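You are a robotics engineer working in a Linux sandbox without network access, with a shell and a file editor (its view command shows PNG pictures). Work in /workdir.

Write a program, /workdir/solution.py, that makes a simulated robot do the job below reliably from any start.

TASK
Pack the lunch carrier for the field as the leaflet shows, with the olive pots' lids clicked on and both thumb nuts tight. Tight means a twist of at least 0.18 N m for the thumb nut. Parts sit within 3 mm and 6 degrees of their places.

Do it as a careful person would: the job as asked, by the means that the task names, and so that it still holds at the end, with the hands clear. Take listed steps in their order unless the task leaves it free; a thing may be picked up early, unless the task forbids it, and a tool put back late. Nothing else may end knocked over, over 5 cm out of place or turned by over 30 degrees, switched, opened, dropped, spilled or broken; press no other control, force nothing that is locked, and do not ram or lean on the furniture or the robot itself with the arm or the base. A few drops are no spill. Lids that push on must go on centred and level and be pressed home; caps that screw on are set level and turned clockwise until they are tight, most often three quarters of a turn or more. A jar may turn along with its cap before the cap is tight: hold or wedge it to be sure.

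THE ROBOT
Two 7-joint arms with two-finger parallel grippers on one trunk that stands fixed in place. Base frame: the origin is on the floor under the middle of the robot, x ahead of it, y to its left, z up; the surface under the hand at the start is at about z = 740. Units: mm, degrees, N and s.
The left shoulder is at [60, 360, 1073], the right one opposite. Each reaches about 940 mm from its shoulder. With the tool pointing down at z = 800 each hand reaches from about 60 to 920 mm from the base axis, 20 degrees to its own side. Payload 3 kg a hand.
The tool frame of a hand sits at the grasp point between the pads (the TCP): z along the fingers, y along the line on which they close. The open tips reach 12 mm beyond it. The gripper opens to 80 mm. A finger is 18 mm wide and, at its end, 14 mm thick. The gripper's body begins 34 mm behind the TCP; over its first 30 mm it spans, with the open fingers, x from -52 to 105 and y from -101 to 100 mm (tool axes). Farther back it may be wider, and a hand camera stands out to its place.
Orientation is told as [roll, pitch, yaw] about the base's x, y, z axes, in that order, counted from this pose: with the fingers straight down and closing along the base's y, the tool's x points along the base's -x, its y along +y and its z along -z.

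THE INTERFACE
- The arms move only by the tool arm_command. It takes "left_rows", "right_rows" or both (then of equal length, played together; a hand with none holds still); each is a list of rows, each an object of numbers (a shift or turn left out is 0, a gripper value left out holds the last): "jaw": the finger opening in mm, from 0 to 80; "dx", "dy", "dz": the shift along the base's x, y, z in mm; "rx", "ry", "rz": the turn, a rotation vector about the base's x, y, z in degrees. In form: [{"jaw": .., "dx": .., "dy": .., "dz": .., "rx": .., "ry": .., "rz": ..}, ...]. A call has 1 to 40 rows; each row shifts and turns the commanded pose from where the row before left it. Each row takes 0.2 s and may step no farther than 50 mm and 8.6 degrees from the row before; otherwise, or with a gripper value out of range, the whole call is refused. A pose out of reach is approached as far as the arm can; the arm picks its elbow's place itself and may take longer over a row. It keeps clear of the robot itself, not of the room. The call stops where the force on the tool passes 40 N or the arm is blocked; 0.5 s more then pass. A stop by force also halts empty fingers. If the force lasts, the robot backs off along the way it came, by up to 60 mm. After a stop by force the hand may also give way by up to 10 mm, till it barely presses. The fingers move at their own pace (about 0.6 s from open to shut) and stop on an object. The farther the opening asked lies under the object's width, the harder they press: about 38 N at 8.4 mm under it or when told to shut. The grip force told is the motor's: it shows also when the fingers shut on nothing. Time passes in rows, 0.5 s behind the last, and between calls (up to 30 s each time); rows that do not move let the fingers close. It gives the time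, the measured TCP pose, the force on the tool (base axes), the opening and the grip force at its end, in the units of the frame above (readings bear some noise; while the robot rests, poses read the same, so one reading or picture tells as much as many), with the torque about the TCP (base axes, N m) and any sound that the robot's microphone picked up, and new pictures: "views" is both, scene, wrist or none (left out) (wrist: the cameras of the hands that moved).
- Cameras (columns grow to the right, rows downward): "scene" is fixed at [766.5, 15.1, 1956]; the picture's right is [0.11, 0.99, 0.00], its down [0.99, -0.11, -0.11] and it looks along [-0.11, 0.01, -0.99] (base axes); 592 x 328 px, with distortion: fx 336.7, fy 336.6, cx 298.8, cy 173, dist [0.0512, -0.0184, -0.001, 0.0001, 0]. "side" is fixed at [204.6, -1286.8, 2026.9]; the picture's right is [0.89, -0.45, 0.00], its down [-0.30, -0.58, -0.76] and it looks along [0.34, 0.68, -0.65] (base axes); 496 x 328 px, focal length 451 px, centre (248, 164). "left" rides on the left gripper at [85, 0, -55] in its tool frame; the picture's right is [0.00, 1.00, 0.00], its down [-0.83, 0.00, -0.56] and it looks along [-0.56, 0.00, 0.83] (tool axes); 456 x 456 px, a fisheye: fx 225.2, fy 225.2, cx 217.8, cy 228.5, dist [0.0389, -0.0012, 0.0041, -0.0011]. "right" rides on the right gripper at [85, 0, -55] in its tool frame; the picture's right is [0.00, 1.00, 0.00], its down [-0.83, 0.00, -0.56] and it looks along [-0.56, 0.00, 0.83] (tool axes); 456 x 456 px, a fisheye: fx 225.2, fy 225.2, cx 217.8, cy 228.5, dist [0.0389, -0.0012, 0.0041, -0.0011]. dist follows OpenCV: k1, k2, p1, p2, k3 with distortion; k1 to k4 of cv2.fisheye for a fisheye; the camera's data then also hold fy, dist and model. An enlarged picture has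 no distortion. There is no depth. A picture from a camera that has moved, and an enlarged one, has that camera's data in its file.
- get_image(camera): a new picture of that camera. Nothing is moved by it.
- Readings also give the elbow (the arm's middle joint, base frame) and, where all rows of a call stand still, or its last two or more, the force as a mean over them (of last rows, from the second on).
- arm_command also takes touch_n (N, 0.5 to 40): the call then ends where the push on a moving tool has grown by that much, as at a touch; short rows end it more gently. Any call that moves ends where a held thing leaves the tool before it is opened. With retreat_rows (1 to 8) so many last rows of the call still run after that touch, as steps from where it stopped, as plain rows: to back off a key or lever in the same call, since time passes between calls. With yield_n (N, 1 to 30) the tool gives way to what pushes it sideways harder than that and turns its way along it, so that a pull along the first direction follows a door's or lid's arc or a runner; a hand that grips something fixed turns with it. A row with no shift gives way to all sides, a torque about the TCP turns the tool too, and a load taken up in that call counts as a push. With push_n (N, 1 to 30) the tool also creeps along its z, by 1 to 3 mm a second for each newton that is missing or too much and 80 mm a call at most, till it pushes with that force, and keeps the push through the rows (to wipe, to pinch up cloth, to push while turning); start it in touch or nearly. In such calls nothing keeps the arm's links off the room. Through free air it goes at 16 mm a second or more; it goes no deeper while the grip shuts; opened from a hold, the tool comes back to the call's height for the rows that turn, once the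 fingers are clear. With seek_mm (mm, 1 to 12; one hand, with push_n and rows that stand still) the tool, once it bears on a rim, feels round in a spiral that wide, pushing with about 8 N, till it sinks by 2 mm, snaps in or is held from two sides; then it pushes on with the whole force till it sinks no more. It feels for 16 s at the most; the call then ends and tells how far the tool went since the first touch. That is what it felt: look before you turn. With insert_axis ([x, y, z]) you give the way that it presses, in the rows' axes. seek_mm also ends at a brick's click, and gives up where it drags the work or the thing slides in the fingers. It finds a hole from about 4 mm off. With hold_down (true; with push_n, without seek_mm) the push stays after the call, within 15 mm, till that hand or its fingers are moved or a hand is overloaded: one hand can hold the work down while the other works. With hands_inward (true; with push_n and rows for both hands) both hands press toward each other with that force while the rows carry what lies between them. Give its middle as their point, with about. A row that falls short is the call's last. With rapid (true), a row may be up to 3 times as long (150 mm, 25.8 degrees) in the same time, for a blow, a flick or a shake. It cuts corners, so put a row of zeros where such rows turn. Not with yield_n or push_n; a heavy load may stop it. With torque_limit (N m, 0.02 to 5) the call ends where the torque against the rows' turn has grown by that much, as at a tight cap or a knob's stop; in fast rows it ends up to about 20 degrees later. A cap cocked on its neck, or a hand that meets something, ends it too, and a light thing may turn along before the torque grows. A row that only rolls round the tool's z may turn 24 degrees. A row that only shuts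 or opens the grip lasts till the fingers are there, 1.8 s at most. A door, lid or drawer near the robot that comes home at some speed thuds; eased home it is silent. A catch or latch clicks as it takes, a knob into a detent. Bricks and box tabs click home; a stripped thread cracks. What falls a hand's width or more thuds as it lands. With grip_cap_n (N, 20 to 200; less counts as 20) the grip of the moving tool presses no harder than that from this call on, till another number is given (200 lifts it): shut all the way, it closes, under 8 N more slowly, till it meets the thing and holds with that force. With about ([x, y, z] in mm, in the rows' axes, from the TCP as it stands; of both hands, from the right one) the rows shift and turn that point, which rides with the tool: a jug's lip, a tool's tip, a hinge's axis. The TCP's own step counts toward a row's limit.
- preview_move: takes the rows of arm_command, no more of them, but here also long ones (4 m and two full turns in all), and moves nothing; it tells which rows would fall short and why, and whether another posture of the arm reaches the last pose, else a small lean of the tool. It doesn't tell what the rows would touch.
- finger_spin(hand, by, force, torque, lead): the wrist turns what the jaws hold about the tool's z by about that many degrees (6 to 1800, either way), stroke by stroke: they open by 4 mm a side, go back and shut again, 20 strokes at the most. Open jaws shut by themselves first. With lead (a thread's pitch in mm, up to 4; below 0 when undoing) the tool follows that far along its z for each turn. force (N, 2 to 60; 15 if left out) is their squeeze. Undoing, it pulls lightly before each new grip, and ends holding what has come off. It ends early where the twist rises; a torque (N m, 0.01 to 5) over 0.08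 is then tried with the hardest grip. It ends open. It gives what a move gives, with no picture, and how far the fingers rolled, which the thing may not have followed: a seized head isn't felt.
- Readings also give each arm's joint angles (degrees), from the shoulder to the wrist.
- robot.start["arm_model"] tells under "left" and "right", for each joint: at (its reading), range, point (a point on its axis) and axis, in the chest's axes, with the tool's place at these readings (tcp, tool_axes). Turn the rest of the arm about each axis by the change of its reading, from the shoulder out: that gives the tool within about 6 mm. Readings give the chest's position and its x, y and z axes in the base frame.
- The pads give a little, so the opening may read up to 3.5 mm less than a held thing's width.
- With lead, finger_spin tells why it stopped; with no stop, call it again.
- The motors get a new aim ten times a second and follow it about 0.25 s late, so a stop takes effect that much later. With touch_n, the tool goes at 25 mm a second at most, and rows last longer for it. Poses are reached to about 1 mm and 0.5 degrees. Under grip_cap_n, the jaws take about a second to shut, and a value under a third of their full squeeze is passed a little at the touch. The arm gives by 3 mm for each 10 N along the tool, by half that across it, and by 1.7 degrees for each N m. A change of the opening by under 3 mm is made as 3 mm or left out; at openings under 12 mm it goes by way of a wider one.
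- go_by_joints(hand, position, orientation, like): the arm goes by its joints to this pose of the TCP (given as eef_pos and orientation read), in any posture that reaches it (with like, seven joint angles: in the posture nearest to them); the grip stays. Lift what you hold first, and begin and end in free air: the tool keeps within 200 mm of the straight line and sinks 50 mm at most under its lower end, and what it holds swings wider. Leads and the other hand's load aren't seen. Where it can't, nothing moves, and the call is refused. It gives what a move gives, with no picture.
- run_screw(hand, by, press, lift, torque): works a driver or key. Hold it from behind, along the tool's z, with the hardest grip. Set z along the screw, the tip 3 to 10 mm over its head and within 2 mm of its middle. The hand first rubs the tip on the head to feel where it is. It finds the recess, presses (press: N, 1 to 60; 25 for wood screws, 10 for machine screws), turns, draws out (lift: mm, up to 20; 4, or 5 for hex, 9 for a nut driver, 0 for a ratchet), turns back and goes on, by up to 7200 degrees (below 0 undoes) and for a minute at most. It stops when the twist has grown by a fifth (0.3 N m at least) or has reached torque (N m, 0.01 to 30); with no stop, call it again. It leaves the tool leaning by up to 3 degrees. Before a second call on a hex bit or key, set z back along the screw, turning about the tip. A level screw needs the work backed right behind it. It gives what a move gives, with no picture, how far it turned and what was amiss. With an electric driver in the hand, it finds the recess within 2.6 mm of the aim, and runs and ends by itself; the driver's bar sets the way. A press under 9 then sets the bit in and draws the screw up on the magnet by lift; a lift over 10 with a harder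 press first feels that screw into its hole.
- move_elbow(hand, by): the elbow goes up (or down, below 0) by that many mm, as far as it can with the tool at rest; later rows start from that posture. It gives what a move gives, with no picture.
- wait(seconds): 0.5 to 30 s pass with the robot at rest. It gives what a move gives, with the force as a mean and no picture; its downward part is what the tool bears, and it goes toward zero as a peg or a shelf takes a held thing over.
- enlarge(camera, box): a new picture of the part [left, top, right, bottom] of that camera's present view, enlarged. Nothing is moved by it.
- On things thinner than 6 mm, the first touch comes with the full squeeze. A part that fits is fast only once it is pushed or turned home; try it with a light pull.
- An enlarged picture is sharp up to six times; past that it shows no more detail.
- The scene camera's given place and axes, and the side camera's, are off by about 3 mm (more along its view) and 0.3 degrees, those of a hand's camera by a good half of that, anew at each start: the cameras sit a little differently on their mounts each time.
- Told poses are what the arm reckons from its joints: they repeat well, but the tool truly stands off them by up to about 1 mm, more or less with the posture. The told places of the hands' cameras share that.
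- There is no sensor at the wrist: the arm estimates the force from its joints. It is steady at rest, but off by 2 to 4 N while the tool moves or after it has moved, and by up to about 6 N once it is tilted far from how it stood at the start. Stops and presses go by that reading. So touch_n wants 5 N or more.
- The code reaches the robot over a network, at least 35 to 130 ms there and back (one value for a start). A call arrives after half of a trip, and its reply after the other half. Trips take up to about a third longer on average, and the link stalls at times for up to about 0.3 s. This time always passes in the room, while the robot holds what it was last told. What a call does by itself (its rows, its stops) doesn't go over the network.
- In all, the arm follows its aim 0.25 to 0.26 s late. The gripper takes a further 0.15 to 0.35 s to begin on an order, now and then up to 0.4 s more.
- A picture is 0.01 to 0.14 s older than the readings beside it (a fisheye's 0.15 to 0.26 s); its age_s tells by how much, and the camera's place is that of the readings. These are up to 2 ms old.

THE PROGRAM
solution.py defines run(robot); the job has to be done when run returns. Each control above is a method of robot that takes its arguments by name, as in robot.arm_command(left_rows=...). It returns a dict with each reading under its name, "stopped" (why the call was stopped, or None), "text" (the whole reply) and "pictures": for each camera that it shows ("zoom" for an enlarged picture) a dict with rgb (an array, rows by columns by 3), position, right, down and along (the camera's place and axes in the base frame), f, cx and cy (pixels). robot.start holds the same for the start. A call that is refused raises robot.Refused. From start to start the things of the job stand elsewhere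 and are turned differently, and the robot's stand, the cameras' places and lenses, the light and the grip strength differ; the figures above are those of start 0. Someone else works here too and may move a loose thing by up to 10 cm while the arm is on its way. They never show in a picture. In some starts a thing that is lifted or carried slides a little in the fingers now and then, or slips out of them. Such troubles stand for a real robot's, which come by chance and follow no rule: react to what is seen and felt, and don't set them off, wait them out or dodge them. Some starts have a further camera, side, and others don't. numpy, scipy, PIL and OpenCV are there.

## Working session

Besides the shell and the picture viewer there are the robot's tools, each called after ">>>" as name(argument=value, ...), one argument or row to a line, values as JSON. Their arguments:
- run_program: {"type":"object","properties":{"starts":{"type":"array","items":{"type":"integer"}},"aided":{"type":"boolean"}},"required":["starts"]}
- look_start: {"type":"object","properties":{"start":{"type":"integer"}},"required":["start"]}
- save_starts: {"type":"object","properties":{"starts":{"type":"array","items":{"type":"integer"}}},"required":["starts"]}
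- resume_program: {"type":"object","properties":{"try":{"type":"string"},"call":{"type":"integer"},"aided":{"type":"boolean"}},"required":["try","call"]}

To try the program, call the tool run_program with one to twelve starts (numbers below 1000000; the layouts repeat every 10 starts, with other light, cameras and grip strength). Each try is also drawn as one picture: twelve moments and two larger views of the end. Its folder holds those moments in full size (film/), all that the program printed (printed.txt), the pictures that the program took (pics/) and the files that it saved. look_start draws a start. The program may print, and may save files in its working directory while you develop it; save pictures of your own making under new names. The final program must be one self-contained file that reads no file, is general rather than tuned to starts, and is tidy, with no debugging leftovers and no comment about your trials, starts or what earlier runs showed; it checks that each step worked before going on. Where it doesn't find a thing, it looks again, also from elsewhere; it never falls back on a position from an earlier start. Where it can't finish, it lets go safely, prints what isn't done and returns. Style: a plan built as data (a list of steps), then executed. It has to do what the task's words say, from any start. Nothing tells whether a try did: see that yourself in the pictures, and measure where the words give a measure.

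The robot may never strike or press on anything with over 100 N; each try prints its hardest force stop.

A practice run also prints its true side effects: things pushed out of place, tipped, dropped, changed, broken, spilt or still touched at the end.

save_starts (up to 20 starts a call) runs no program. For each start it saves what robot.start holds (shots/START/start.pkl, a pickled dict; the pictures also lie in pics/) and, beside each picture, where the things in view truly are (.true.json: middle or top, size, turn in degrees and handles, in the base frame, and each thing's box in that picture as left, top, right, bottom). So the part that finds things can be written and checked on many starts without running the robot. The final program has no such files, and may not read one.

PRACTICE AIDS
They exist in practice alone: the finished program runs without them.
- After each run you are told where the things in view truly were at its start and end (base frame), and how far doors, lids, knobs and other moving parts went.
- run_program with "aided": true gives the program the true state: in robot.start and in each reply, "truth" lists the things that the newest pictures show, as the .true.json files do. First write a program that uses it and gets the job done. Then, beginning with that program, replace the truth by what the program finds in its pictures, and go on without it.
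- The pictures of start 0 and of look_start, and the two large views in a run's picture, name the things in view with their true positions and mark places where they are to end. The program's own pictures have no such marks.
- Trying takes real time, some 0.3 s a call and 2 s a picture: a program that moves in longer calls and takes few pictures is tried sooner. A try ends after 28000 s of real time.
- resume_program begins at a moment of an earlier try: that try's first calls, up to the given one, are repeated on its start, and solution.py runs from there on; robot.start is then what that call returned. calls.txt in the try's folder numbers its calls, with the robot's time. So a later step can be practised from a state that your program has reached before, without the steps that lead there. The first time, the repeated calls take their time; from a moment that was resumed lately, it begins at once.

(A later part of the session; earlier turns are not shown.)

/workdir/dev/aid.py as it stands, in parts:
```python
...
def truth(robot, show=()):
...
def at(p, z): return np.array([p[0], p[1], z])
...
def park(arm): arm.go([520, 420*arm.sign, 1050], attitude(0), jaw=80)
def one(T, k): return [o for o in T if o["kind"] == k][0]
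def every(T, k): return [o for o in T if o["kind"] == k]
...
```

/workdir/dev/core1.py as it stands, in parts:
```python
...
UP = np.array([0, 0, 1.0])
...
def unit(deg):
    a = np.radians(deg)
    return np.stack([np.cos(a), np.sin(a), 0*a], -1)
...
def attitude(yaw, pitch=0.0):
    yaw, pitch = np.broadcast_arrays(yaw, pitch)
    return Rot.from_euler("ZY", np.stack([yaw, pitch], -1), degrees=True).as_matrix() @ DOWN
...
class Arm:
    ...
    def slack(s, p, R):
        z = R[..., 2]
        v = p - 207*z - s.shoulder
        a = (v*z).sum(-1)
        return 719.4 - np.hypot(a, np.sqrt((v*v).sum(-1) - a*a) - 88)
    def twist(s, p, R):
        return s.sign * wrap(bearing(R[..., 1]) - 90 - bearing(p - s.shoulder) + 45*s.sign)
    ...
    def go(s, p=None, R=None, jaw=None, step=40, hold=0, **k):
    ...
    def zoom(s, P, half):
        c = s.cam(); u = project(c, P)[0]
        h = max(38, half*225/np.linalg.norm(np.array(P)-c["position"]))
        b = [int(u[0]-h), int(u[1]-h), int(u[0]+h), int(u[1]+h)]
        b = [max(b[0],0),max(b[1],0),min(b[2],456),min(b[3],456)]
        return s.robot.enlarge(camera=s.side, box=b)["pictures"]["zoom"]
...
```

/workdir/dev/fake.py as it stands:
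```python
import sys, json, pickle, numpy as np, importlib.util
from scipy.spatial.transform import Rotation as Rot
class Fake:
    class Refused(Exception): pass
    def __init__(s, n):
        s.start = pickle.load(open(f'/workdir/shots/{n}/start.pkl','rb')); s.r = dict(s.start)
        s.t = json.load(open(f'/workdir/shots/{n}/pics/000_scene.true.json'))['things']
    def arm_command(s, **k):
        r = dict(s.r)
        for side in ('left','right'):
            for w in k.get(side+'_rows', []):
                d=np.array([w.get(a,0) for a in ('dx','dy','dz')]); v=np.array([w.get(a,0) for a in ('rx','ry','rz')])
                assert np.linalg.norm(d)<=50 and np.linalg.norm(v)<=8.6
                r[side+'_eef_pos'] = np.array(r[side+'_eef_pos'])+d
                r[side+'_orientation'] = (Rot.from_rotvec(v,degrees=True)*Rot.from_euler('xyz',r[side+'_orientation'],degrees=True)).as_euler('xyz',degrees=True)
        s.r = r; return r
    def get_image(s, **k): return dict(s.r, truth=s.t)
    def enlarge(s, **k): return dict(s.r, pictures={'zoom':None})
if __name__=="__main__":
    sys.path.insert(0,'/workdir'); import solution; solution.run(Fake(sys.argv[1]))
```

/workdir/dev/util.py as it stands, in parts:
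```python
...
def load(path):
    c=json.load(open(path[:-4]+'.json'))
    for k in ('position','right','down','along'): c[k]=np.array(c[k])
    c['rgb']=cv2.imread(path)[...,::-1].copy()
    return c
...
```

View /workdir/tmp/a.png

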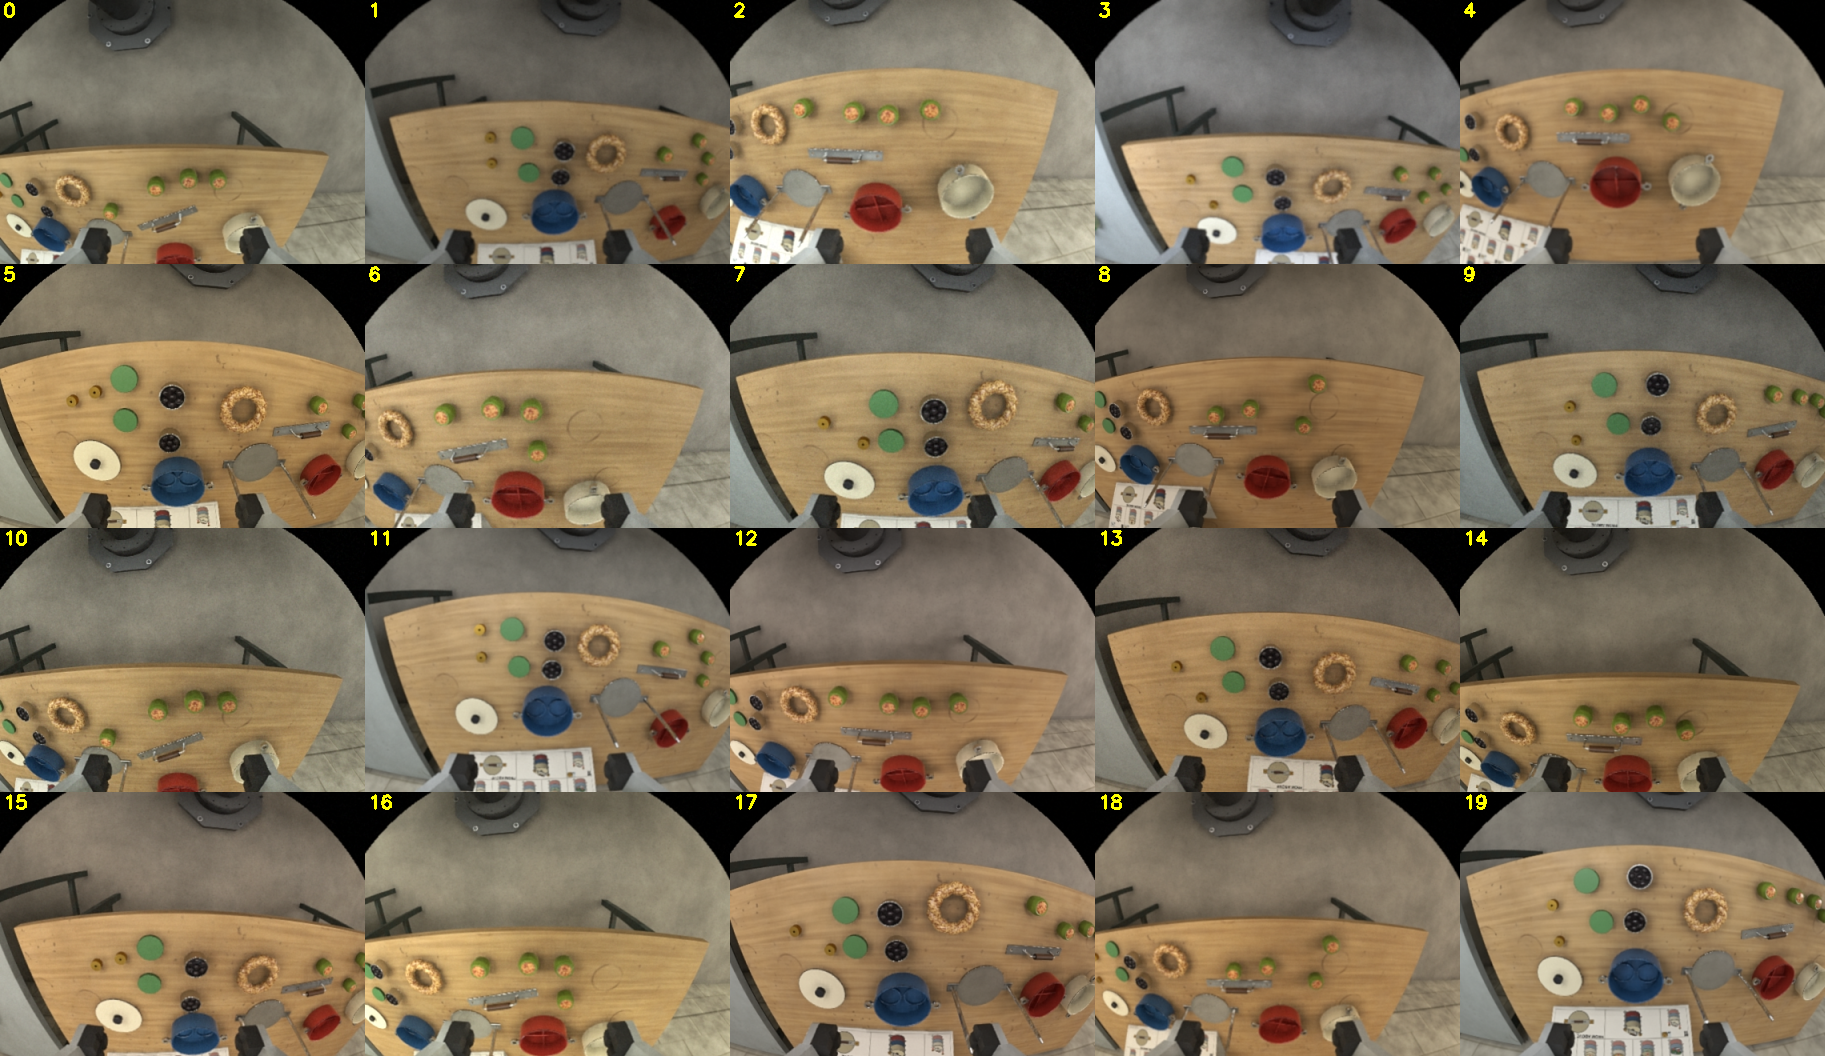

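```bash
cd /workdir; cat >> dev/aid.py <<'E'
LOG = []
def keep(tag, pic, **k):
    LOG.append(dict(tag=tag, pic=pic, **k))
def dump():
    import pickle; pickle.dump(LOG, open("log.pkl", "wb"))
def over(arm, P, z, yaws=None, pitches=(0,)):
    best = None
    for pitch in pitches:
        yy = np.arange(-180, 180, 10.0) if yaws is None else np.array(yaws, float)
        R = attitude(yy, pitch); p = at(P, z) - R @ [85, 0, -55]
        ok = (arm.slack(p, R) > 10) & (abs(arm.twist(p, R)) < 150)
        c = np.where(ok, abs(arm.twist(p, R) - arm.twist(*arm.aim)) + 2*abs(pitch), 1e9); j = c.argmin()
        if best is None or c[j] < best[0]: best = (c[j], p[j], R[j])
    if best[0] > 1e8: print("no view", P, yaws, pitches); return False
    arm.go(best[1], best[2], hold=3); return True
E
cat dev/core1.py dev/aid.py > solution.py; cat >> solution.py <<'E'
def run(robot):
    L, R = Arm(robot,"left"), Arm(robot,"right")
    park(L); park(R)
    r = robot.get_image(camera="scene"); t = r["truth"]; keep("truth", None, things=t["things"] if isinstance(t, dict) else t)
    T = truth(robot)
    for arm in (L, R):
        for y in (370, 120):
            r = arm.go([740, y*arm.sign, 1080], attitude(0), hold=3, views="wrist"); t = r["truth"]
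            keep("survey", r["pictures"][arm.side], side=arm.side, things=t["things"] if isinstance(t, dict) else t)
        F = one(T, "frame")
        kinds = ("frame","red","handle","pepper","cream") if arm is L else ("bread","blue","cover","nut","pot lid","pot")
        for k in kinds:
            if not every(T, k): continue
            o = one(T, k); half = {"frame":105,"red":105,"blue":105,"cream":105,"handle":105,"bread":70,"cover":80}.get(k, 42)
            if over(arm, o["p"], 1020, pitches=(0,15,30)):
                keep("look", arm.zoom(o["p"] + 20*UP, half), side=arm.side, kind=k, p=o["p"], yaw=o["yaw"])
            if k == "frame":
                for sg in (1,-1):
                    S = at(o["p"], 930) + sg*79*unit(o["yaw"])
                    if over(arm, S, 1020, pitches=(0,15,30)): keep("stud", arm.zoom(S, 15), side=arm.side, p=S)
        k = "pepper" if arm is L else "pot lid"
        o = max(every(T, k), key=lambda o: np.linalg.norm(o["p"] - F["p"]))
        arm.go(at(o["p"], 1000))
        for z, yaw, pitch in ((1050,40,0),(1050,-140,0),(1050,-140,30),(900,-140,30),(880,-140,0),(880,-50,0),(880,40,0),(900,40,30)):
            if over(arm, o["p"], z, [yaw*arm.sign], [pitch]): keep("cal", arm.zoom(o["p"] + 20*UP, 36), side=arm.side, kind=k, p=o["p"], view=(z,yaw,pitch))
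        arm.go(at(arm.aim[0], 1000)); park(arm)
    dump()
E
python3 - <<'E'
import sys; sys.path.insert(0,'/workdir/dev'); sys.path.insert(0,'/workdir')
import os; os.chdir('/workdir/tmp')
from fake import Fake
import solution
class F2(Fake):
    def arm_command(s,**k): return dict(super().arm_command(**k), truth=s.t)
for n in range(10): solution.run(F2(n))
E
```

```text
(no output)
```

>>> run_program(
  starts=[0,1,2,3,4,5,6,7,8,9],
  aided=true,
)

```text
start 0: the program ran to its end; ended at 108 s after 72 calls; force stops 0; side effects: none; picture: runs/018_start0/film.png
truly, at the start (base frame, mm): carrier frame middle [810.0, 20.0, 835.0], turned -90.0 degrees; red lunch tin middle [911.0, 245.0, 767.0], turned -75.0 degrees; stuffed pepper middle [596.0, 341.0, 759.0], turned -81.0 degrees; stuffed pepper middle [594.0, 273.0, 759.0], turned -66.0 degrees; stuffed pepper middle [615.0, 200.0, 759.0], turned -50.0 degrees; stuffed pepper middle [697.0, 73.0, 759.0], turned -11.0 degrees; blue lunch tin middle [819.0, -183.0, 767.0], turned -94.0 degrees; olive pot middle [623.0, -159.0, 754.0], turned -91.0 degrees; olive pot middle [705.0, -142.0, 754.0], turned -98.0 degrees; cream lunch tin middle [784.0, 453.0, 767.0], turned 1.0 degrees; sesame bread ring middle [639.0, -29.0, 752.0], turned -78.0 degrees; carrier lid middle [821.0, -373.0, 751.0], turned -99.0 degrees; carrier handle middle [741.0, 219.0, 761.0], turned -64.0 degrees; olive pot lid middle [605.0, -294.0, 745.0], turned -93.0 degrees; olive pot lid middle [688.0, -289.0, 745.0], turned -112.0 degrees; thumb nut middle [607.0, -391.0, 746.0], turned -78.0 degrees
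truly, at the end (base frame, mm): carrier frame middle [810.0, 20.0, 835.0], turned -90.0 degrees; red lunch tin middle [911.0, 245.0, 767.0], turned -75.0 degrees; stuffed pepper middle [596.0, 341.0, 759.0], turned -81.0 degrees; stuffed pepper middle [594.0, 273.0, 759.0], turned -66.0 degrees; stuffed pepper middle [615.0, 200.0, 759.0], turned -50.0 degrees; stuffed pepper middle [697.0, 73.0, 759.0], turned -11.0 degrees; blue lunch tin middle [819.0, -183.0, 767.0], turned -94.0 degrees; olive pot middle [623.0, -159.0, 754.0], turned -91.0 degrees; olive pot middle [705.0, -142.0, 754.0], turned -98.0 degrees; cream lunch tin middle [784.0, 453.0, 767.0], turned 1.0 degrees; sesame bread ring middle [639.0, -29.0, 752.0], turned -78.0 degrees; carrier lid middle [821.0, -373.0, 751.0], turned -99.0 degrees; carrier handle middle [741.0, 219.0, 761.0], turned -64.0 degrees; olive pot lid middle [605.0, -294.0, 745.0], turned -93.0 degrees; olive pot lid middle [688.0, -289.0, 745.0], turned -112.0 degrees; thumb nut middle [607.0, -391.0, 746.0], turned -78.0 degrees

start 1: the program ran to its end; ended at 113 s after 72 calls; force stops 0; side effects: none; picture: runs/018_start1/film.png
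truly, at the start (base frame, mm): carrier frame middle [792.0, 19.0, 835.0], turned -90.0 degrees; red lunch tin middle [891.0, 228.0, 767.0], turned -90.0 degrees; stuffed pepper middle [709.0, 301.0, 759.0], turned -55.0 degrees; stuffed pepper middle [635.0, 285.0, 759.0], turned -104.0 degrees; stuffed pepper middle [582.0, 211.0, 759.0], turned -40.0 degrees; stuffed pepper middle [634.0, 97.0, 759.0], turned -32.0 degrees; blue lunch tin middle [819.0, -190.0, 767.0], turned -90.0 degrees; olive pot middle [635.0, -177.0, 754.0], turned -87.0 degrees; olive pot middle [704.0, -181.0, 754.0], turned -94.0 degrees; cream lunch tin middle [806.0, 446.0, 767.0], turned 20.0 degrees; sesame bread ring middle [646.0, -71.0, 752.0], turned -86.0 degrees; carrier lid middle [854.0, -396.0, 751.0], turned -79.0 degrees; carrier handle middle [700.0, 140.0, 761.0], turned -90.0 degrees; olive pot lid middle [611.0, -271.0, 745.0], turned -55.0 degrees; olive pot lid middle [703.0, -259.0, 745.0], turned -94.0 degrees; thumb nut middle [607.0, -344.0, 746.0], turned -110.0 degrees
truly, at the end (base frame, mm): carrier frame middle [792.0, 19.0, 835.0], turned -90.0 degrees; red lunch tin middle [891.0, 228.0, 767.0], turned -90.0 degrees; stuffed pepper middle [709.0, 301.0, 759.0], turned -55.0 degrees; stuffed pepper middle [635.0, 285.0, 759.0], turned -104.0 degrees; stuffed pepper middle [582.0, 211.0, 759.0], turned -40.0 degrees; stuffed pepper middle [634.0, 97.0, 759.0], turned -32.0 degrees; blue lunch tin middle [819.0, -190.0, 767.0], turned -90.0 degrees; olive pot middle [635.0, -177.0, 754.0], turned -87.0 degrees; olive pot middle [704.0, -181.0, 754.0], turned -94.0 degrees; cream lunch tin middle [806.0, 446.0, 767.0], turned 20.0 degrees; sesame bread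 ring middle [646.0, -71.0, 752.0], turned -86.0 degrees; carrier lid middle [854.0, -396.0, 751.0], turned -79.0 degrees; carrier handle middle [700.0, 140.0, 761.0], turned -90.0 degrees; olive pot lid middle [611.0, -271.0, 745.0], turned -55.0 degrees; olive pot lid middle [703.0, -259.0, 745.0], turned -94.0 degrees; thumb nut middle [607.0, -344.0, 746.0], turned -110.0 degrees
off aim [-1.5  2.7 -0.1]
off aim [-2.9  1.  -0.1]
off aim [-2.7  0.4  0.5]
off aim [-2.6  0.6  0.2]
off aim [-2.1  1.2  0.7]

start 2: the program ran to its end; ended at 107 s after 72 calls; force stops 0; side effects: none; picture: runs/018_start2/film.png
truly, at the start (base frame, mm): carrier frame middle [810.0, 20.0, 835.0], turned -90.0 degrees; red lunch tin middle [852.0, 233.0, 767.0], turned -81.0 degrees; stuffed pepper middle [609.0, 353.0, 759.0], turned -105.0 degrees; stuffed pepper middle [620.0, 273.0, 759.0], turned -85.0 degrees; stuffed pepper middle [611.0, 205.0, 759.0], turned -53.0 degrees; stuffed pepper middle [591.0, 97.0, 759.0], turned -62.0 degrees; blue lunch tin middle [821.0, -187.0, 767.0], turned -95.0 degrees; olive pot middle [598.0, -140.0, 754.0], turned -92.0 degrees; olive pot middle [667.0, -187.0, 754.0], turned -102.0 degrees; cream lunch tin middle [800.0, 452.0, 767.0], turned 24.0 degrees; sesame bread ring middle [618.0, -17.0, 752.0], turned -77.0 degrees; carrier lid middle [832.0, -388.0, 751.0], turned -102.0 degrees; carrier handle middle [710.0, 165.0, 761.0], turned -95.0 degrees; olive pot lid middle [585.0, -273.0, 745.0], turned -94.0 degrees; olive pot lid middle [667.0, -280.0, 745.0], turned -76.0 degrees; thumb nut middle [614.0, -369.0, 746.0], turned -107.0 degrees
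truly, at the end (base frame, mm): carrier frame middle [810.0, 20.0, 835.0], turned -90.0 degrees; red lunch tin middle [852.0, 233.0, 767.0], turned -81.0 degrees; stuffed pepper middle [609.0, 353.0, 759.0], turned -105.0 degrees; stuffed pepper middle [620.0, 273.0, 759.0], turned -85.0 degrees; stuffed pepper middle [611.0, 205.0, 759.0], turned -53.0 degrees; stuffed pepper middle [591.0, 97.0, 759.0], turned -62.0 degrees; blue lunch tin middle [821.0, -187.0, 767.0], turned -95.0 degrees; olive pot middle [598.0, -140.0, 754.0], turned -92.0 degrees; olive pot middle [667.0, -187.0, 754.0], turned -102.0 degrees; cream lunch tin middle [800.0, 452.0, 767.0], turned 24.0 degrees; sesame bread ring middle [618.0, -17.0, 752.0], turned -77.0 degrees; carrier lid middle [832.0, -388.0, 751.0], turned -102.0 degrees; carrier handle middle [710.0, 165.0, 761.0], turned -95.0 degrees; olive pot lid middle [585.0, -273.0, 745.0], turned -94.0 degrees; olive pot lid middle [667.0, -280.0, 745.0], turned -76.0 degrees; thumb nut middle [614.0, -369.0, 746.0], turned -107.0 degrees

start 3: the program ran to its end; ended at 106 s after 72 calls; force stops 0; side effects: none; picture: runs/018_start3/film.png
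truly, at the start (base frame, mm): carrier frame middle [810.0, 20.0, 835.0], turned -90.0 degrees; red lunch tin middle [816.0, 222.0, 767.0], turned -88.0 degrees; stuffed pepper middle [666.0, 391.0, 759.0], turned -69.0 degrees; stuffed pepper middle [604.0, 282.0, 759.0], turned -31.0 degrees; stuffed pepper middle [696.0, 285.0, 759.0], turned -55.0 degrees; stuffed pepper middle [610.0, 135.0, 759.0], turned -61.0 degrees; blue lunch tin middle [819.0, -182.0, 767.0], turned -88.0 degrees; olive pot middle [620.0, -208.0, 754.0], turned -96.0 degrees; olive pot middle [697.0, -189.0, 754.0], turned -96.0 degrees; cream lunch tin middle [815.0, 455.0, 767.0], turned 8.0 degrees; sesame bread ring middle [658.0, -61.0, 752.0], turned -60.0 degrees; carrier lid middle [838.0, -392.0, 751.0], turned -87.0 degrees; carrier handle middle [683.0, 135.0, 761.0], turned -95.0 degrees; olive pot lid middle [603.0, -310.0, 745.0], turned -98.0 degrees; olive pot lid middle [684.0, -292.0, 745.0], turned -83.0 degrees; thumb nut middle [637.0, -426.0, 746.0], turned -122.0 degrees
truly, at the end (base frame, mm): carrier frame middle [810.0, 20.0, 835.0], turned -90.0 degrees; red lunch tin middle [816.0, 222.0, 767.0], turned -88.0 degrees; stuffed pepper middle [666.0, 391.0, 759.0], turned -69.0 degrees; stuffed pepper middle [604.0, 282.0, 759.0], turned -31.0 degrees; stuffed pepper middle [696.0, 285.0, 759.0], turned -55.0 degrees; stuffed pepper middle [610.0, 135.0, 759.0], turned -61.0 degrees; blue lunch tin middle [819.0, -182.0, 767.0], turned -88.0 degrees; olive pot middle [620.0, -208.0, 754.0], turned -96.0 degrees; olive pot middle [697.0, -189.0, 754.0], turned -96.0 degrees; cream lunch tin middle [815.0, 455.0, 767.0], turned 8.0 degrees; sesame bread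 ring middle [658.0, -61.0, 752.0], turned -60.0 degrees; carrier lid middle [838.0, -392.0, 751.0], turned -87.0 degrees; carrier handle middle [683.0, 135.0, 761.0], turned -95.0 degrees; olive pot lid middle [603.0, -310.0, 745.0], turned -98.0 degrees; olive pot lid middle [684.0, -292.0, 745.0], turned -83.0 degrees; thumb nut middle [637.0, -426.0, 746.0], turned -122.0 degrees

start 4: the program ran to its end; ended at 113 s after 72 calls; force stops 0; side effects: none; picture: runs/018_start4/film.png
truly, at the start (base frame, mm): carrier frame middle [811.0, 20.0, 835.0], turned -92.0 degrees; red lunch tin middle [803.0, 230.0, 767.0], turned -89.0 degrees; stuffed pepper middle [644.0, 360.0, 759.0], turned -63.0 degrees; stuffed pepper middle [606.0, 291.0, 759.0], turned -78.0 degrees; stuffed pepper middle [624.0, 222.0, 759.0], turned -23.0 degrees; stuffed pepper middle [606.0, 144.0, 759.0], turned -30.0 degrees; blue lunch tin middle [819.0, -191.0, 767.0], turned -88.0 degrees; olive pot middle [601.0, -173.0, 754.0], turned -62.0 degrees; olive pot middle [700.0, -204.0, 754.0], turned -83.0 degrees; cream lunch tin middle [797.0, 435.0, 767.0], turned -16.0 degrees; sesame bread ring middle [654.0, -45.0, 752.0], turned -117.0 degrees; carrier lid middle [819.0, -373.0, 751.0], turned -88.0 degrees; carrier handle middle [687.0, 176.0, 761.0], turned -93.0 degrees; olive pot lid middle [592.0, -314.0, 745.0], turned -94.0 degrees; olive pot lid middle [703.0, -291.0, 745.0], turned -93.0 degrees; thumb nut middle [715.0, -421.0, 746.0], turned -88.0 degrees
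truly, at the end (base frame, mm): carrier frame middle [811.0, 20.0, 835.0], turned -92.0 degrees; red lunch tin middle [803.0, 230.0, 767.0], turned -89.0 degrees; stuffed pepper middle [644.0, 360.0, 759.0], turned -63.0 degrees; stuffed pepper middle [606.0, 291.0, 759.0], turned -78.0 degrees; stuffed pepper middle [624.0, 222.0, 759.0], turned -23.0 degrees; stuffed pepper middle [606.0, 144.0, 759.0], turned -30.0 degrees; blue lunch tin middle [819.0, -191.0, 767.0], turned -88.0 degrees; olive pot middle [601.0, -173.0, 754.0], turned -62.0 degrees; olive pot middle [700.0, -204.0, 754.0], turned -83.0 degrees; cream lunch tin middle [797.0, 435.0, 767.0], turned -16.0 degrees; sesame bread ring middle [654.0, -45.0, 752.0], turned -117.0 degrees; carrier lid middle [819.0, -373.0, 751.0], turned -88.0 degrees; carrier handle middle [687.0, 176.0, 761.0], turned -93.0 degrees; olive pot lid middle [592.0, -314.0, 745.0], turned -94.0 degrees; olive pot lid middle [703.0, -291.0, 745.0], turned -93.0 degrees; thumb nut middle [715.0, -421.0, 746.0], turned -88.0 degrees
off aim [-2.6  0.5 -0.3]

start 5: the program ran to its end; ended at 108 s after 72 calls; force stops 0; side effects: none; picture: runs/018_start5/film.png
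truly, at the start (base frame, mm): carrier frame middle [810.0, 20.0, 835.0], turned -90.0 degrees; red lunch tin middle [846.0, 258.0, 767.0], turned -85.0 degrees; stuffed pepper middle [630.0, 368.0, 759.0], turned -96.0 degrees; stuffed pepper middle [600.0, 299.0, 759.0], turned -102.0 degrees; stuffed pepper middle [692.0, 299.0, 759.0], turned -72.0 degrees; stuffed pepper middle [630.0, 137.0, 759.0], turned -48.0 degrees; blue lunch tin middle [848.0, -185.0, 767.0], turned -88.0 degrees; olive pot middle [631.0, -198.0, 754.0], turned -91.0 degrees; olive pot middle [732.0, -204.0, 754.0], turned -107.0 degrees; cream lunch tin middle [789.0, 454.0, 767.0], turned 10.0 degrees; sesame bread ring middle [660.0, -50.0, 752.0], turned -105.0 degrees; carrier lid middle [802.0, -393.0, 751.0], turned -89.0 degrees; carrier handle middle [700.0, 131.0, 761.0], turned -81.0 degrees; olive pot lid middle [599.0, -290.0, 745.0], turned -99.0 degrees; olive pot lid middle [688.0, -298.0, 745.0], turned -89.0 degrees; thumb nut middle [635.0, -412.0, 746.0], turned -109.0 degrees
truly, at the end (base frame, mm): carrier frame middle [810.0, 20.0, 835.0], turned -90.0 degrees; red lunch tin middle [846.0, 258.0, 767.0], turned -85.0 degrees; stuffed pepper middle [630.0, 368.0, 759.0], turned -96.0 degrees; stuffed pepper middle [600.0, 299.0, 759.0], turned -102.0 degrees; stuffed pepper middle [692.0, 299.0, 759.0], turned -72.0 degrees; stuffed pepper middle [630.0, 137.0, 759.0], turned -48.0 degrees; blue lunch tin middle [848.0, -185.0, 767.0], turned -88.0 degrees; olive pot middle [631.0, -198.0, 754.0], turned -91.0 degrees; olive pot middle [732.0, -204.0, 754.0], turned -107.0 degrees; cream lunch tin middle [789.0, 454.0, 767.0], turned 10.0 degrees; sesame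 bread ring middle [660.0, -50.0, 752.0], turned -105.0 degrees; carrier lid middle [802.0, -393.0, 751.0], turned -89.0 degrees; carrier handle middle [700.0, 131.0, 761.0], turned -81.0 degrees; olive pot lid middle [599.0, -290.0, 745.0], turned -99.0 degrees; olive pot lid middle [688.0, -298.0, 745.0], turned -89.0 degrees; thumb nut middle [635.0, -412.0, 746.0], turned -109.0 degrees

start 6: the program ran to its end; ended at 106 s after 72 calls; force stops 0; side effects: none; picture: runs/018_start6/film.png
truly, at the start (base frame, mm): carrier frame middle [810.0, 20.0, 835.0], turned -90.0 degrees; red lunch tin middle [823.0, 232.0, 767.0], turned -88.0 degrees; stuffed pepper middle [689.0, 281.0, 759.0], turned -82.0 degrees; stuffed pepper middle [598.0, 270.0, 759.0], turned -71.0 degrees; stuffed pepper middle [592.0, 199.0, 759.0], turned -43.0 degrees; stuffed pepper middle [601.0, 98.0, 759.0], turned -9.0 degrees; blue lunch tin middle [851.0, -192.0, 767.0], turned -89.0 degrees; olive pot middle [604.0, -209.0, 754.0], turned -86.0 degrees; olive pot middle [700.0, -206.0, 754.0], turned -87.0 degrees; cream lunch tin middle [859.0, 417.0, 767.0], turned 3.0 degrees; sesame bread ring middle [634.0, -65.0, 752.0], turned -72.0 degrees; carrier lid middle [824.0, -415.0, 751.0], turned -99.0 degrees; carrier handle middle [699.0, 127.0, 761.0], turned -78.0 degrees; olive pot lid middle [615.0, -280.0, 745.0], turned -90.0 degrees; olive pot lid middle [704.0, -290.0, 745.0], turned -83.0 degrees; thumb nut middle [696.0, -414.0, 746.0], turned -97.0 degrees
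truly, at the end (base frame, mm): carrier frame middle [810.0, 20.0, 835.0], turned -90.0 degrees; red lunch tin middle [823.0, 232.0, 767.0], turned -88.0 degrees; stuffed pepper middle [689.0, 281.0, 759.0], turned -82.0 degrees; stuffed pepper middle [598.0, 270.0, 759.0], turned -71.0 degrees; stuffed pepper middle [592.0, 199.0, 759.0], turned -43.0 degrees; stuffed pepper middle [601.0, 98.0, 759.0], turned -9.0 degrees; blue lunch tin middle [851.0, -192.0, 767.0], turned -89.0 degrees; olive pot middle [604.0, -209.0, 754.0], turned -86.0 degrees; olive pot middle [700.0, -206.0, 754.0], turned -87.0 degrees; cream lunch tin middle [859.0, 417.0, 767.0], turned 3.0 degrees; sesame bread ring middle [634.0, -65.0, 752.0], turned -72.0 degrees; carrier lid middle [824.0, -415.0, 751.0], turned -99.0 degrees; carrier handle middle [699.0, 127.0, 761.0], turned -78.0 degrees; olive pot lid middle [615.0, -280.0, 745.0], turned -90.0 degrees; olive pot lid middle [704.0, -290.0, 745.0], turned -83.0 degrees; thumb nut middle [696.0, -414.0, 746.0], turned -97.0 degrees

start 7: the program ran to its end; ended at 112 s after 72 calls; force stops 0; side effects: none; picture: runs/018_start7/film.png
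truly, at the start (base frame, mm): carrier frame middle [810.0, 20.0, 835.0], turned -90.0 degrees; red lunch tin middle [826.0, 219.0, 767.0], turned -89.0 degrees; stuffed pepper middle [625.0, 384.0, 759.0], turned -108.0 degrees; stuffed pepper middle [616.0, 295.0, 759.0], turned -65.0 degrees; stuffed pepper middle [632.0, 211.0, 759.0], turned -38.0 degrees; stuffed pepper middle [588.0, 98.0, 759.0], turned -7.0 degrees; blue lunch tin middle [830.0, -180.0, 767.0], turned -90.0 degrees; olive pot middle [626.0, -202.0, 754.0], turned -94.0 degrees; olive pot middle [700.0, -191.0, 754.0], turned -84.0 degrees; cream lunch tin middle [836.0, 402.0, 767.0], turned -6.0 degrees; sesame bread ring middle [617.0, -82.0, 752.0], turned -108.0 degrees; carrier lid middle [819.0, -391.0, 751.0], turned -98.0 degrees; carrier handle middle [700.0, 151.0, 761.0], turned -89.0 degrees; olive pot lid middle [620.0, -291.0, 745.0], turned -92.0 degrees; olive pot lid middle [700.0, -280.0, 745.0], turned -90.0 degrees; thumb nut middle [654.0, -414.0, 746.0], turned -87.0 degrees
truly, at the end (base frame, mm): carrier frame middle [810.0, 20.0, 835.0], turned -90.0 degrees; red lunch tin middle [826.0, 219.0, 767.0], turned -89.0 degrees; stuffed pepper middle [625.0, 384.0, 759.0], turned -108.0 degrees; stuffed pepper middle [616.0, 295.0, 759.0], turned -65.0 degrees; stuffed pepper middle [632.0, 211.0, 759.0], turned -38.0 degrees; stuffed pepper middle [588.0, 98.0, 759.0], turned -7.0 degrees; blue lunch tin middle [830.0, -180.0, 767.0], turned -90.0 degrees; olive pot middle [626.0, -202.0, 754.0], turned -94.0 degrees; olive pot middle [700.0, -191.0, 754.0], turned -84.0 degrees; cream lunch tin middle [836.0, 402.0, 767.0], turned -6.0 degrees; sesame bread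 ring middle [617.0, -82.0, 752.0], turned -108.0 degrees; carrier lid middle [819.0, -391.0, 751.0], turned -98.0 degrees; carrier handle middle [700.0, 151.0, 761.0], turned -89.0 degrees; olive pot lid middle [620.0, -291.0, 745.0], turned -92.0 degrees; olive pot lid middle [700.0, -280.0, 745.0], turned -90.0 degrees; thumb nut middle [654.0, -414.0, 746.0], turned -87.0 degrees

start 8: the program ran to its end; ended at 106 s after 72 calls; force stops 0; side effects: none; picture: runs/018_start8/film.png
truly, at the start (base frame, mm): carrier frame middle [810.0, 20.0, 835.0], turned -90.0 degrees; red lunch tin middle [850.0, 239.0, 767.0], turned -105.0 degrees; stuffed pepper middle [581.0, 349.0, 759.0], turned -68.0 degrees; stuffed pepper middle [685.0, 327.0, 759.0], turned -92.0 degrees; stuffed pepper middle [642.0, 201.0, 759.0], turned -18.0 degrees; stuffed pepper middle [656.0, 118.0, 759.0], turned -3.0 degrees; blue lunch tin middle [815.0, -180.0, 767.0], turned -90.0 degrees; olive pot middle [620.0, -189.0, 754.0], turned -116.0 degrees; olive pot middle [693.0, -177.0, 754.0], turned -92.0 degrees; cream lunch tin middle [854.0, 439.0, 767.0], turned -1.0 degrees; sesame bread ring middle [630.0, -59.0, 752.0], turned -105.0 degrees; carrier lid middle [812.0, -395.0, 751.0], turned -92.0 degrees; carrier handle middle [707.0, 122.0, 761.0], turned -91.0 degrees; olive pot lid middle [584.0, -268.0, 745.0], turned -89.0 degrees; olive pot lid middle [675.0, -272.0, 745.0], turned -81.0 degrees; thumb nut middle [604.0, -370.0, 746.0], turned -114.0 degrees
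truly, at the end (base frame, mm): carrier frame middle [810.0, 20.0, 835.0], turned -90.0 degrees; red lunch tin middle [850.0, 239.0, 767.0], turned -105.0 degrees; stuffed pepper middle [581.0, 349.0, 759.0], turned -68.0 degrees; stuffed pepper middle [685.0, 327.0, 759.0], turned -92.0 degrees; stuffed pepper middle [642.0, 201.0, 759.0], turned -18.0 degrees; stuffed pepper middle [656.0, 118.0, 759.0], turned -3.0 degrees; blue lunch tin middle [815.0, -180.0, 767.0], turned -90.0 degrees; olive pot middle [620.0, -189.0, 754.0], turned -116.0 degrees; olive pot middle [693.0, -177.0, 754.0], turned -92.0 degrees; cream lunch tin middle [854.0, 439.0, 767.0], turned -1.0 degrees; sesame bread ring middle [630.0, -59.0, 752.0], turned -105.0 degrees; carrier lid middle [812.0, -395.0, 751.0], turned -92.0 degrees; carrier handle middle [707.0, 122.0, 761.0], turned -91.0 degrees; olive pot lid middle [584.0, -268.0, 745.0], turned -89.0 degrees; olive pot lid middle [675.0, -272.0, 745.0], turned -81.0 degrees; thumb nut middle [604.0, -370.0, 746.0], turned -114.0 degrees
off aim [ 2.4 -0.8 -0.2]

start 9: the program ran to its end; ended at 112 s after 72 calls; force stops 0; side effects: none; picture: runs/018_start9/film.png
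truly, at the start (base frame, mm): carrier frame middle [824.0, 20.0, 835.0], turned -91.0 degrees; red lunch tin middle [830.0, 220.0, 767.0], turned -90.0 degrees; stuffed pepper middle [616.0, 360.0, 759.0], turned -78.0 degrees; stuffed pepper middle [586.0, 289.0, 759.0], turned -58.0 degrees; stuffed pepper middle [587.0, 206.0, 759.0], turned -29.0 degrees; stuffed pepper middle [592.0, 106.0, 759.0], turned -55.0 degrees; blue lunch tin middle [823.0, -191.0, 767.0], turned -92.0 degrees; olive pot middle [594.0, -184.0, 754.0], turned -66.0 degrees; olive pot middle [687.0, -193.0, 754.0], turned -96.0 degrees; cream lunch tin middle [847.0, 437.0, 767.0], turned 34.0 degrees; sesame bread ring middle [661.0, -37.0, 752.0], turned -75.0 degrees; carrier lid middle [842.0, -400.0, 751.0], turned -83.0 degrees; carrier handle middle [694.0, 163.0, 761.0], turned -77.0 degrees; olive pot lid middle [600.0, -293.0, 745.0], turned -57.0 degrees; olive pot lid middle [692.0, -267.0, 745.0], turned -93.0 degrees; thumb nut middle [645.0, -375.0, 746.0], turned -105.0 degrees
truly, at the end (base frame, mm): carrier frame middle [824.0, 20.0, 835.0], turned -91.0 degrees; red lunch tin middle [830.0, 220.0, 767.0], turned -90.0 degrees; stuffed pepper middle [700.0, 388.0, 759.0], turned -60.0 degrees; stuffed pepper middle [586.0, 289.0, 759.0], turned -58.0 degrees; stuffed pepper middle [587.0, 206.0, 759.0], turned -29.0 degrees; stuffed pepper middle [592.0, 106.0, 759.0], turned -55.0 degrees; blue lunch tin middle [823.0, -191.0, 767.0], turned -92.0 degrees; olive pot middle [594.0, -184.0, 754.0], turned -66.0 degrees; olive pot middle [687.0, -193.0, 754.0], turned -96.0 degrees; cream lunch tin middle [847.0, 437.0, 767.0], turned 34.0 degrees; sesame bread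 ring middle [661.0, -37.0, 752.0], turned -75.0 degrees; carrier lid middle [842.0, -400.0, 751.0], turned -83.0 degrees; carrier handle middle [694.0, 163.0, 761.0], turned -77.0 degrees; olive pot lid middle [600.0, -293.0, 745.0], turned -57.0 degrees; olive pot lid middle [692.0, -267.0, 745.0], turned -93.0 degrees; thumb nut middle [645.0, -375.0, 746.0], turned -105.0 degrees
off aim [-1.9  0.2 -2.1]
```

```bash
cd /workdir; cat > dev/data.py <<'E'
import pickle, numpy as np, cv2
def log(run): return pickle.load(open(f'/workdir/runs/{run}/log.pkl','rb'))
def save(path,im): cv2.imwrite('/workdir/tmp/'+path,np.ascontiguousarray(im[...,::-1]))
def tile(ims,cols,scale=1):
    ims=[cv2.resize(np.ascontiguousarray(a),None,fx=scale,fy=scale,interpolation=cv2.INTER_AREA) if scale!=1 else a for a in ims]
    h=max(a.shape[0] for a in ims); w=max(a.shape[1] for a in ims)
    M=np.zeros(((len(ims)+cols-1)//cols*h,cols*w,3),np.uint8)
    for i,a in enumerate(ims): M[i//cols*h:i//cols*h+a.shape[0], i%cols*w:i%cols*w+a.shape[1]]=a if a.ndim==3 else a[...,None]
    return M
E
python3 - <<'E'
import sys; sys.path.insert(0,'dev')
from data import *
L=log('018_start0'); print([(e['tag'],e.get('kind')) for e in L]); print({k:v for k,v in L[2]['pic'].items() if k!='rgb'}); print({k:v for k,v in L[3]['pic'].items() if k!='rgb'})
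A=tile([e['pic']['rgb'] for e in L if e['tag']=='survey'],4)
S=[e['pic']['rgb'][78:378,78:378] for n in range(8) for e in log(f'018_start{n}') if e['tag']=='stud']
B=tile(S,8,0.76)
save('a.png',np.vstack([A,B[:,:A.shape[1]]]))
E
```

```text
[('truth', None), ('survey', None), ('survey', None), ('look', 'frame'), ('stud', None), ('stud', None), ('look', 'red'), ('look', 'handle'), ('look', 'pepper'), ('look', 'cream'), ('cal', 'pepper'), ('cal', 'pepper'), ('cal', 'pepper'), ('cal', 'pepper'), ('cal', 'pepper'), ('cal', 'pepper'), ('cal', 'pepper'), ('cal', 'pepper'), ('survey', None), ('survey', None), ('look', 'bread'), ('look', 'blue'), ('look', 'cover'), ('look', 'nut'), ('look', 'pot lid'), ('look', 'pot'), ('cal', 'pot lid'), ('cal', 'pot lid'), ('cal', 'pot lid'), ('cal', 'pot lid'), ('cal', 'pot lid'), ('cal', 'pot lid'), ('cal', 'pot lid'), ('cal', 'pot lid')]
{'position': array([ 655.7,  119.8, 1136.3]), 'right': array([ 8.e-04,  1.e+00, -0.e+00]), 'down': array([ 8.264e-01, -6.000e-04,  5.630e-01]), 'along': array([ 5.630e-01, -4.000e-04, -8.264e-01]), 'f': 225.2, 'cx': 217.8, 'cy': 228.5, 'fy': 225.2, 'dist': array([ 0.0389, -0.0012,  0.0041, -0.0011]), 'model': 'fisheye', 'age_s': 0.25}
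{'position': array([ 811.1,   19.3, 1021.2]), 'right': array([ 0.644 , -0.765 , -0.0034]), 'down': array([-0.6326, -0.535 ,  0.56  ]), 'along': array([-0.4302, -0.3584, -0.8285]), 'f': 329.0, 'cx': 229.9, 'cy': 523.1, 'age_s': 0.249}
```

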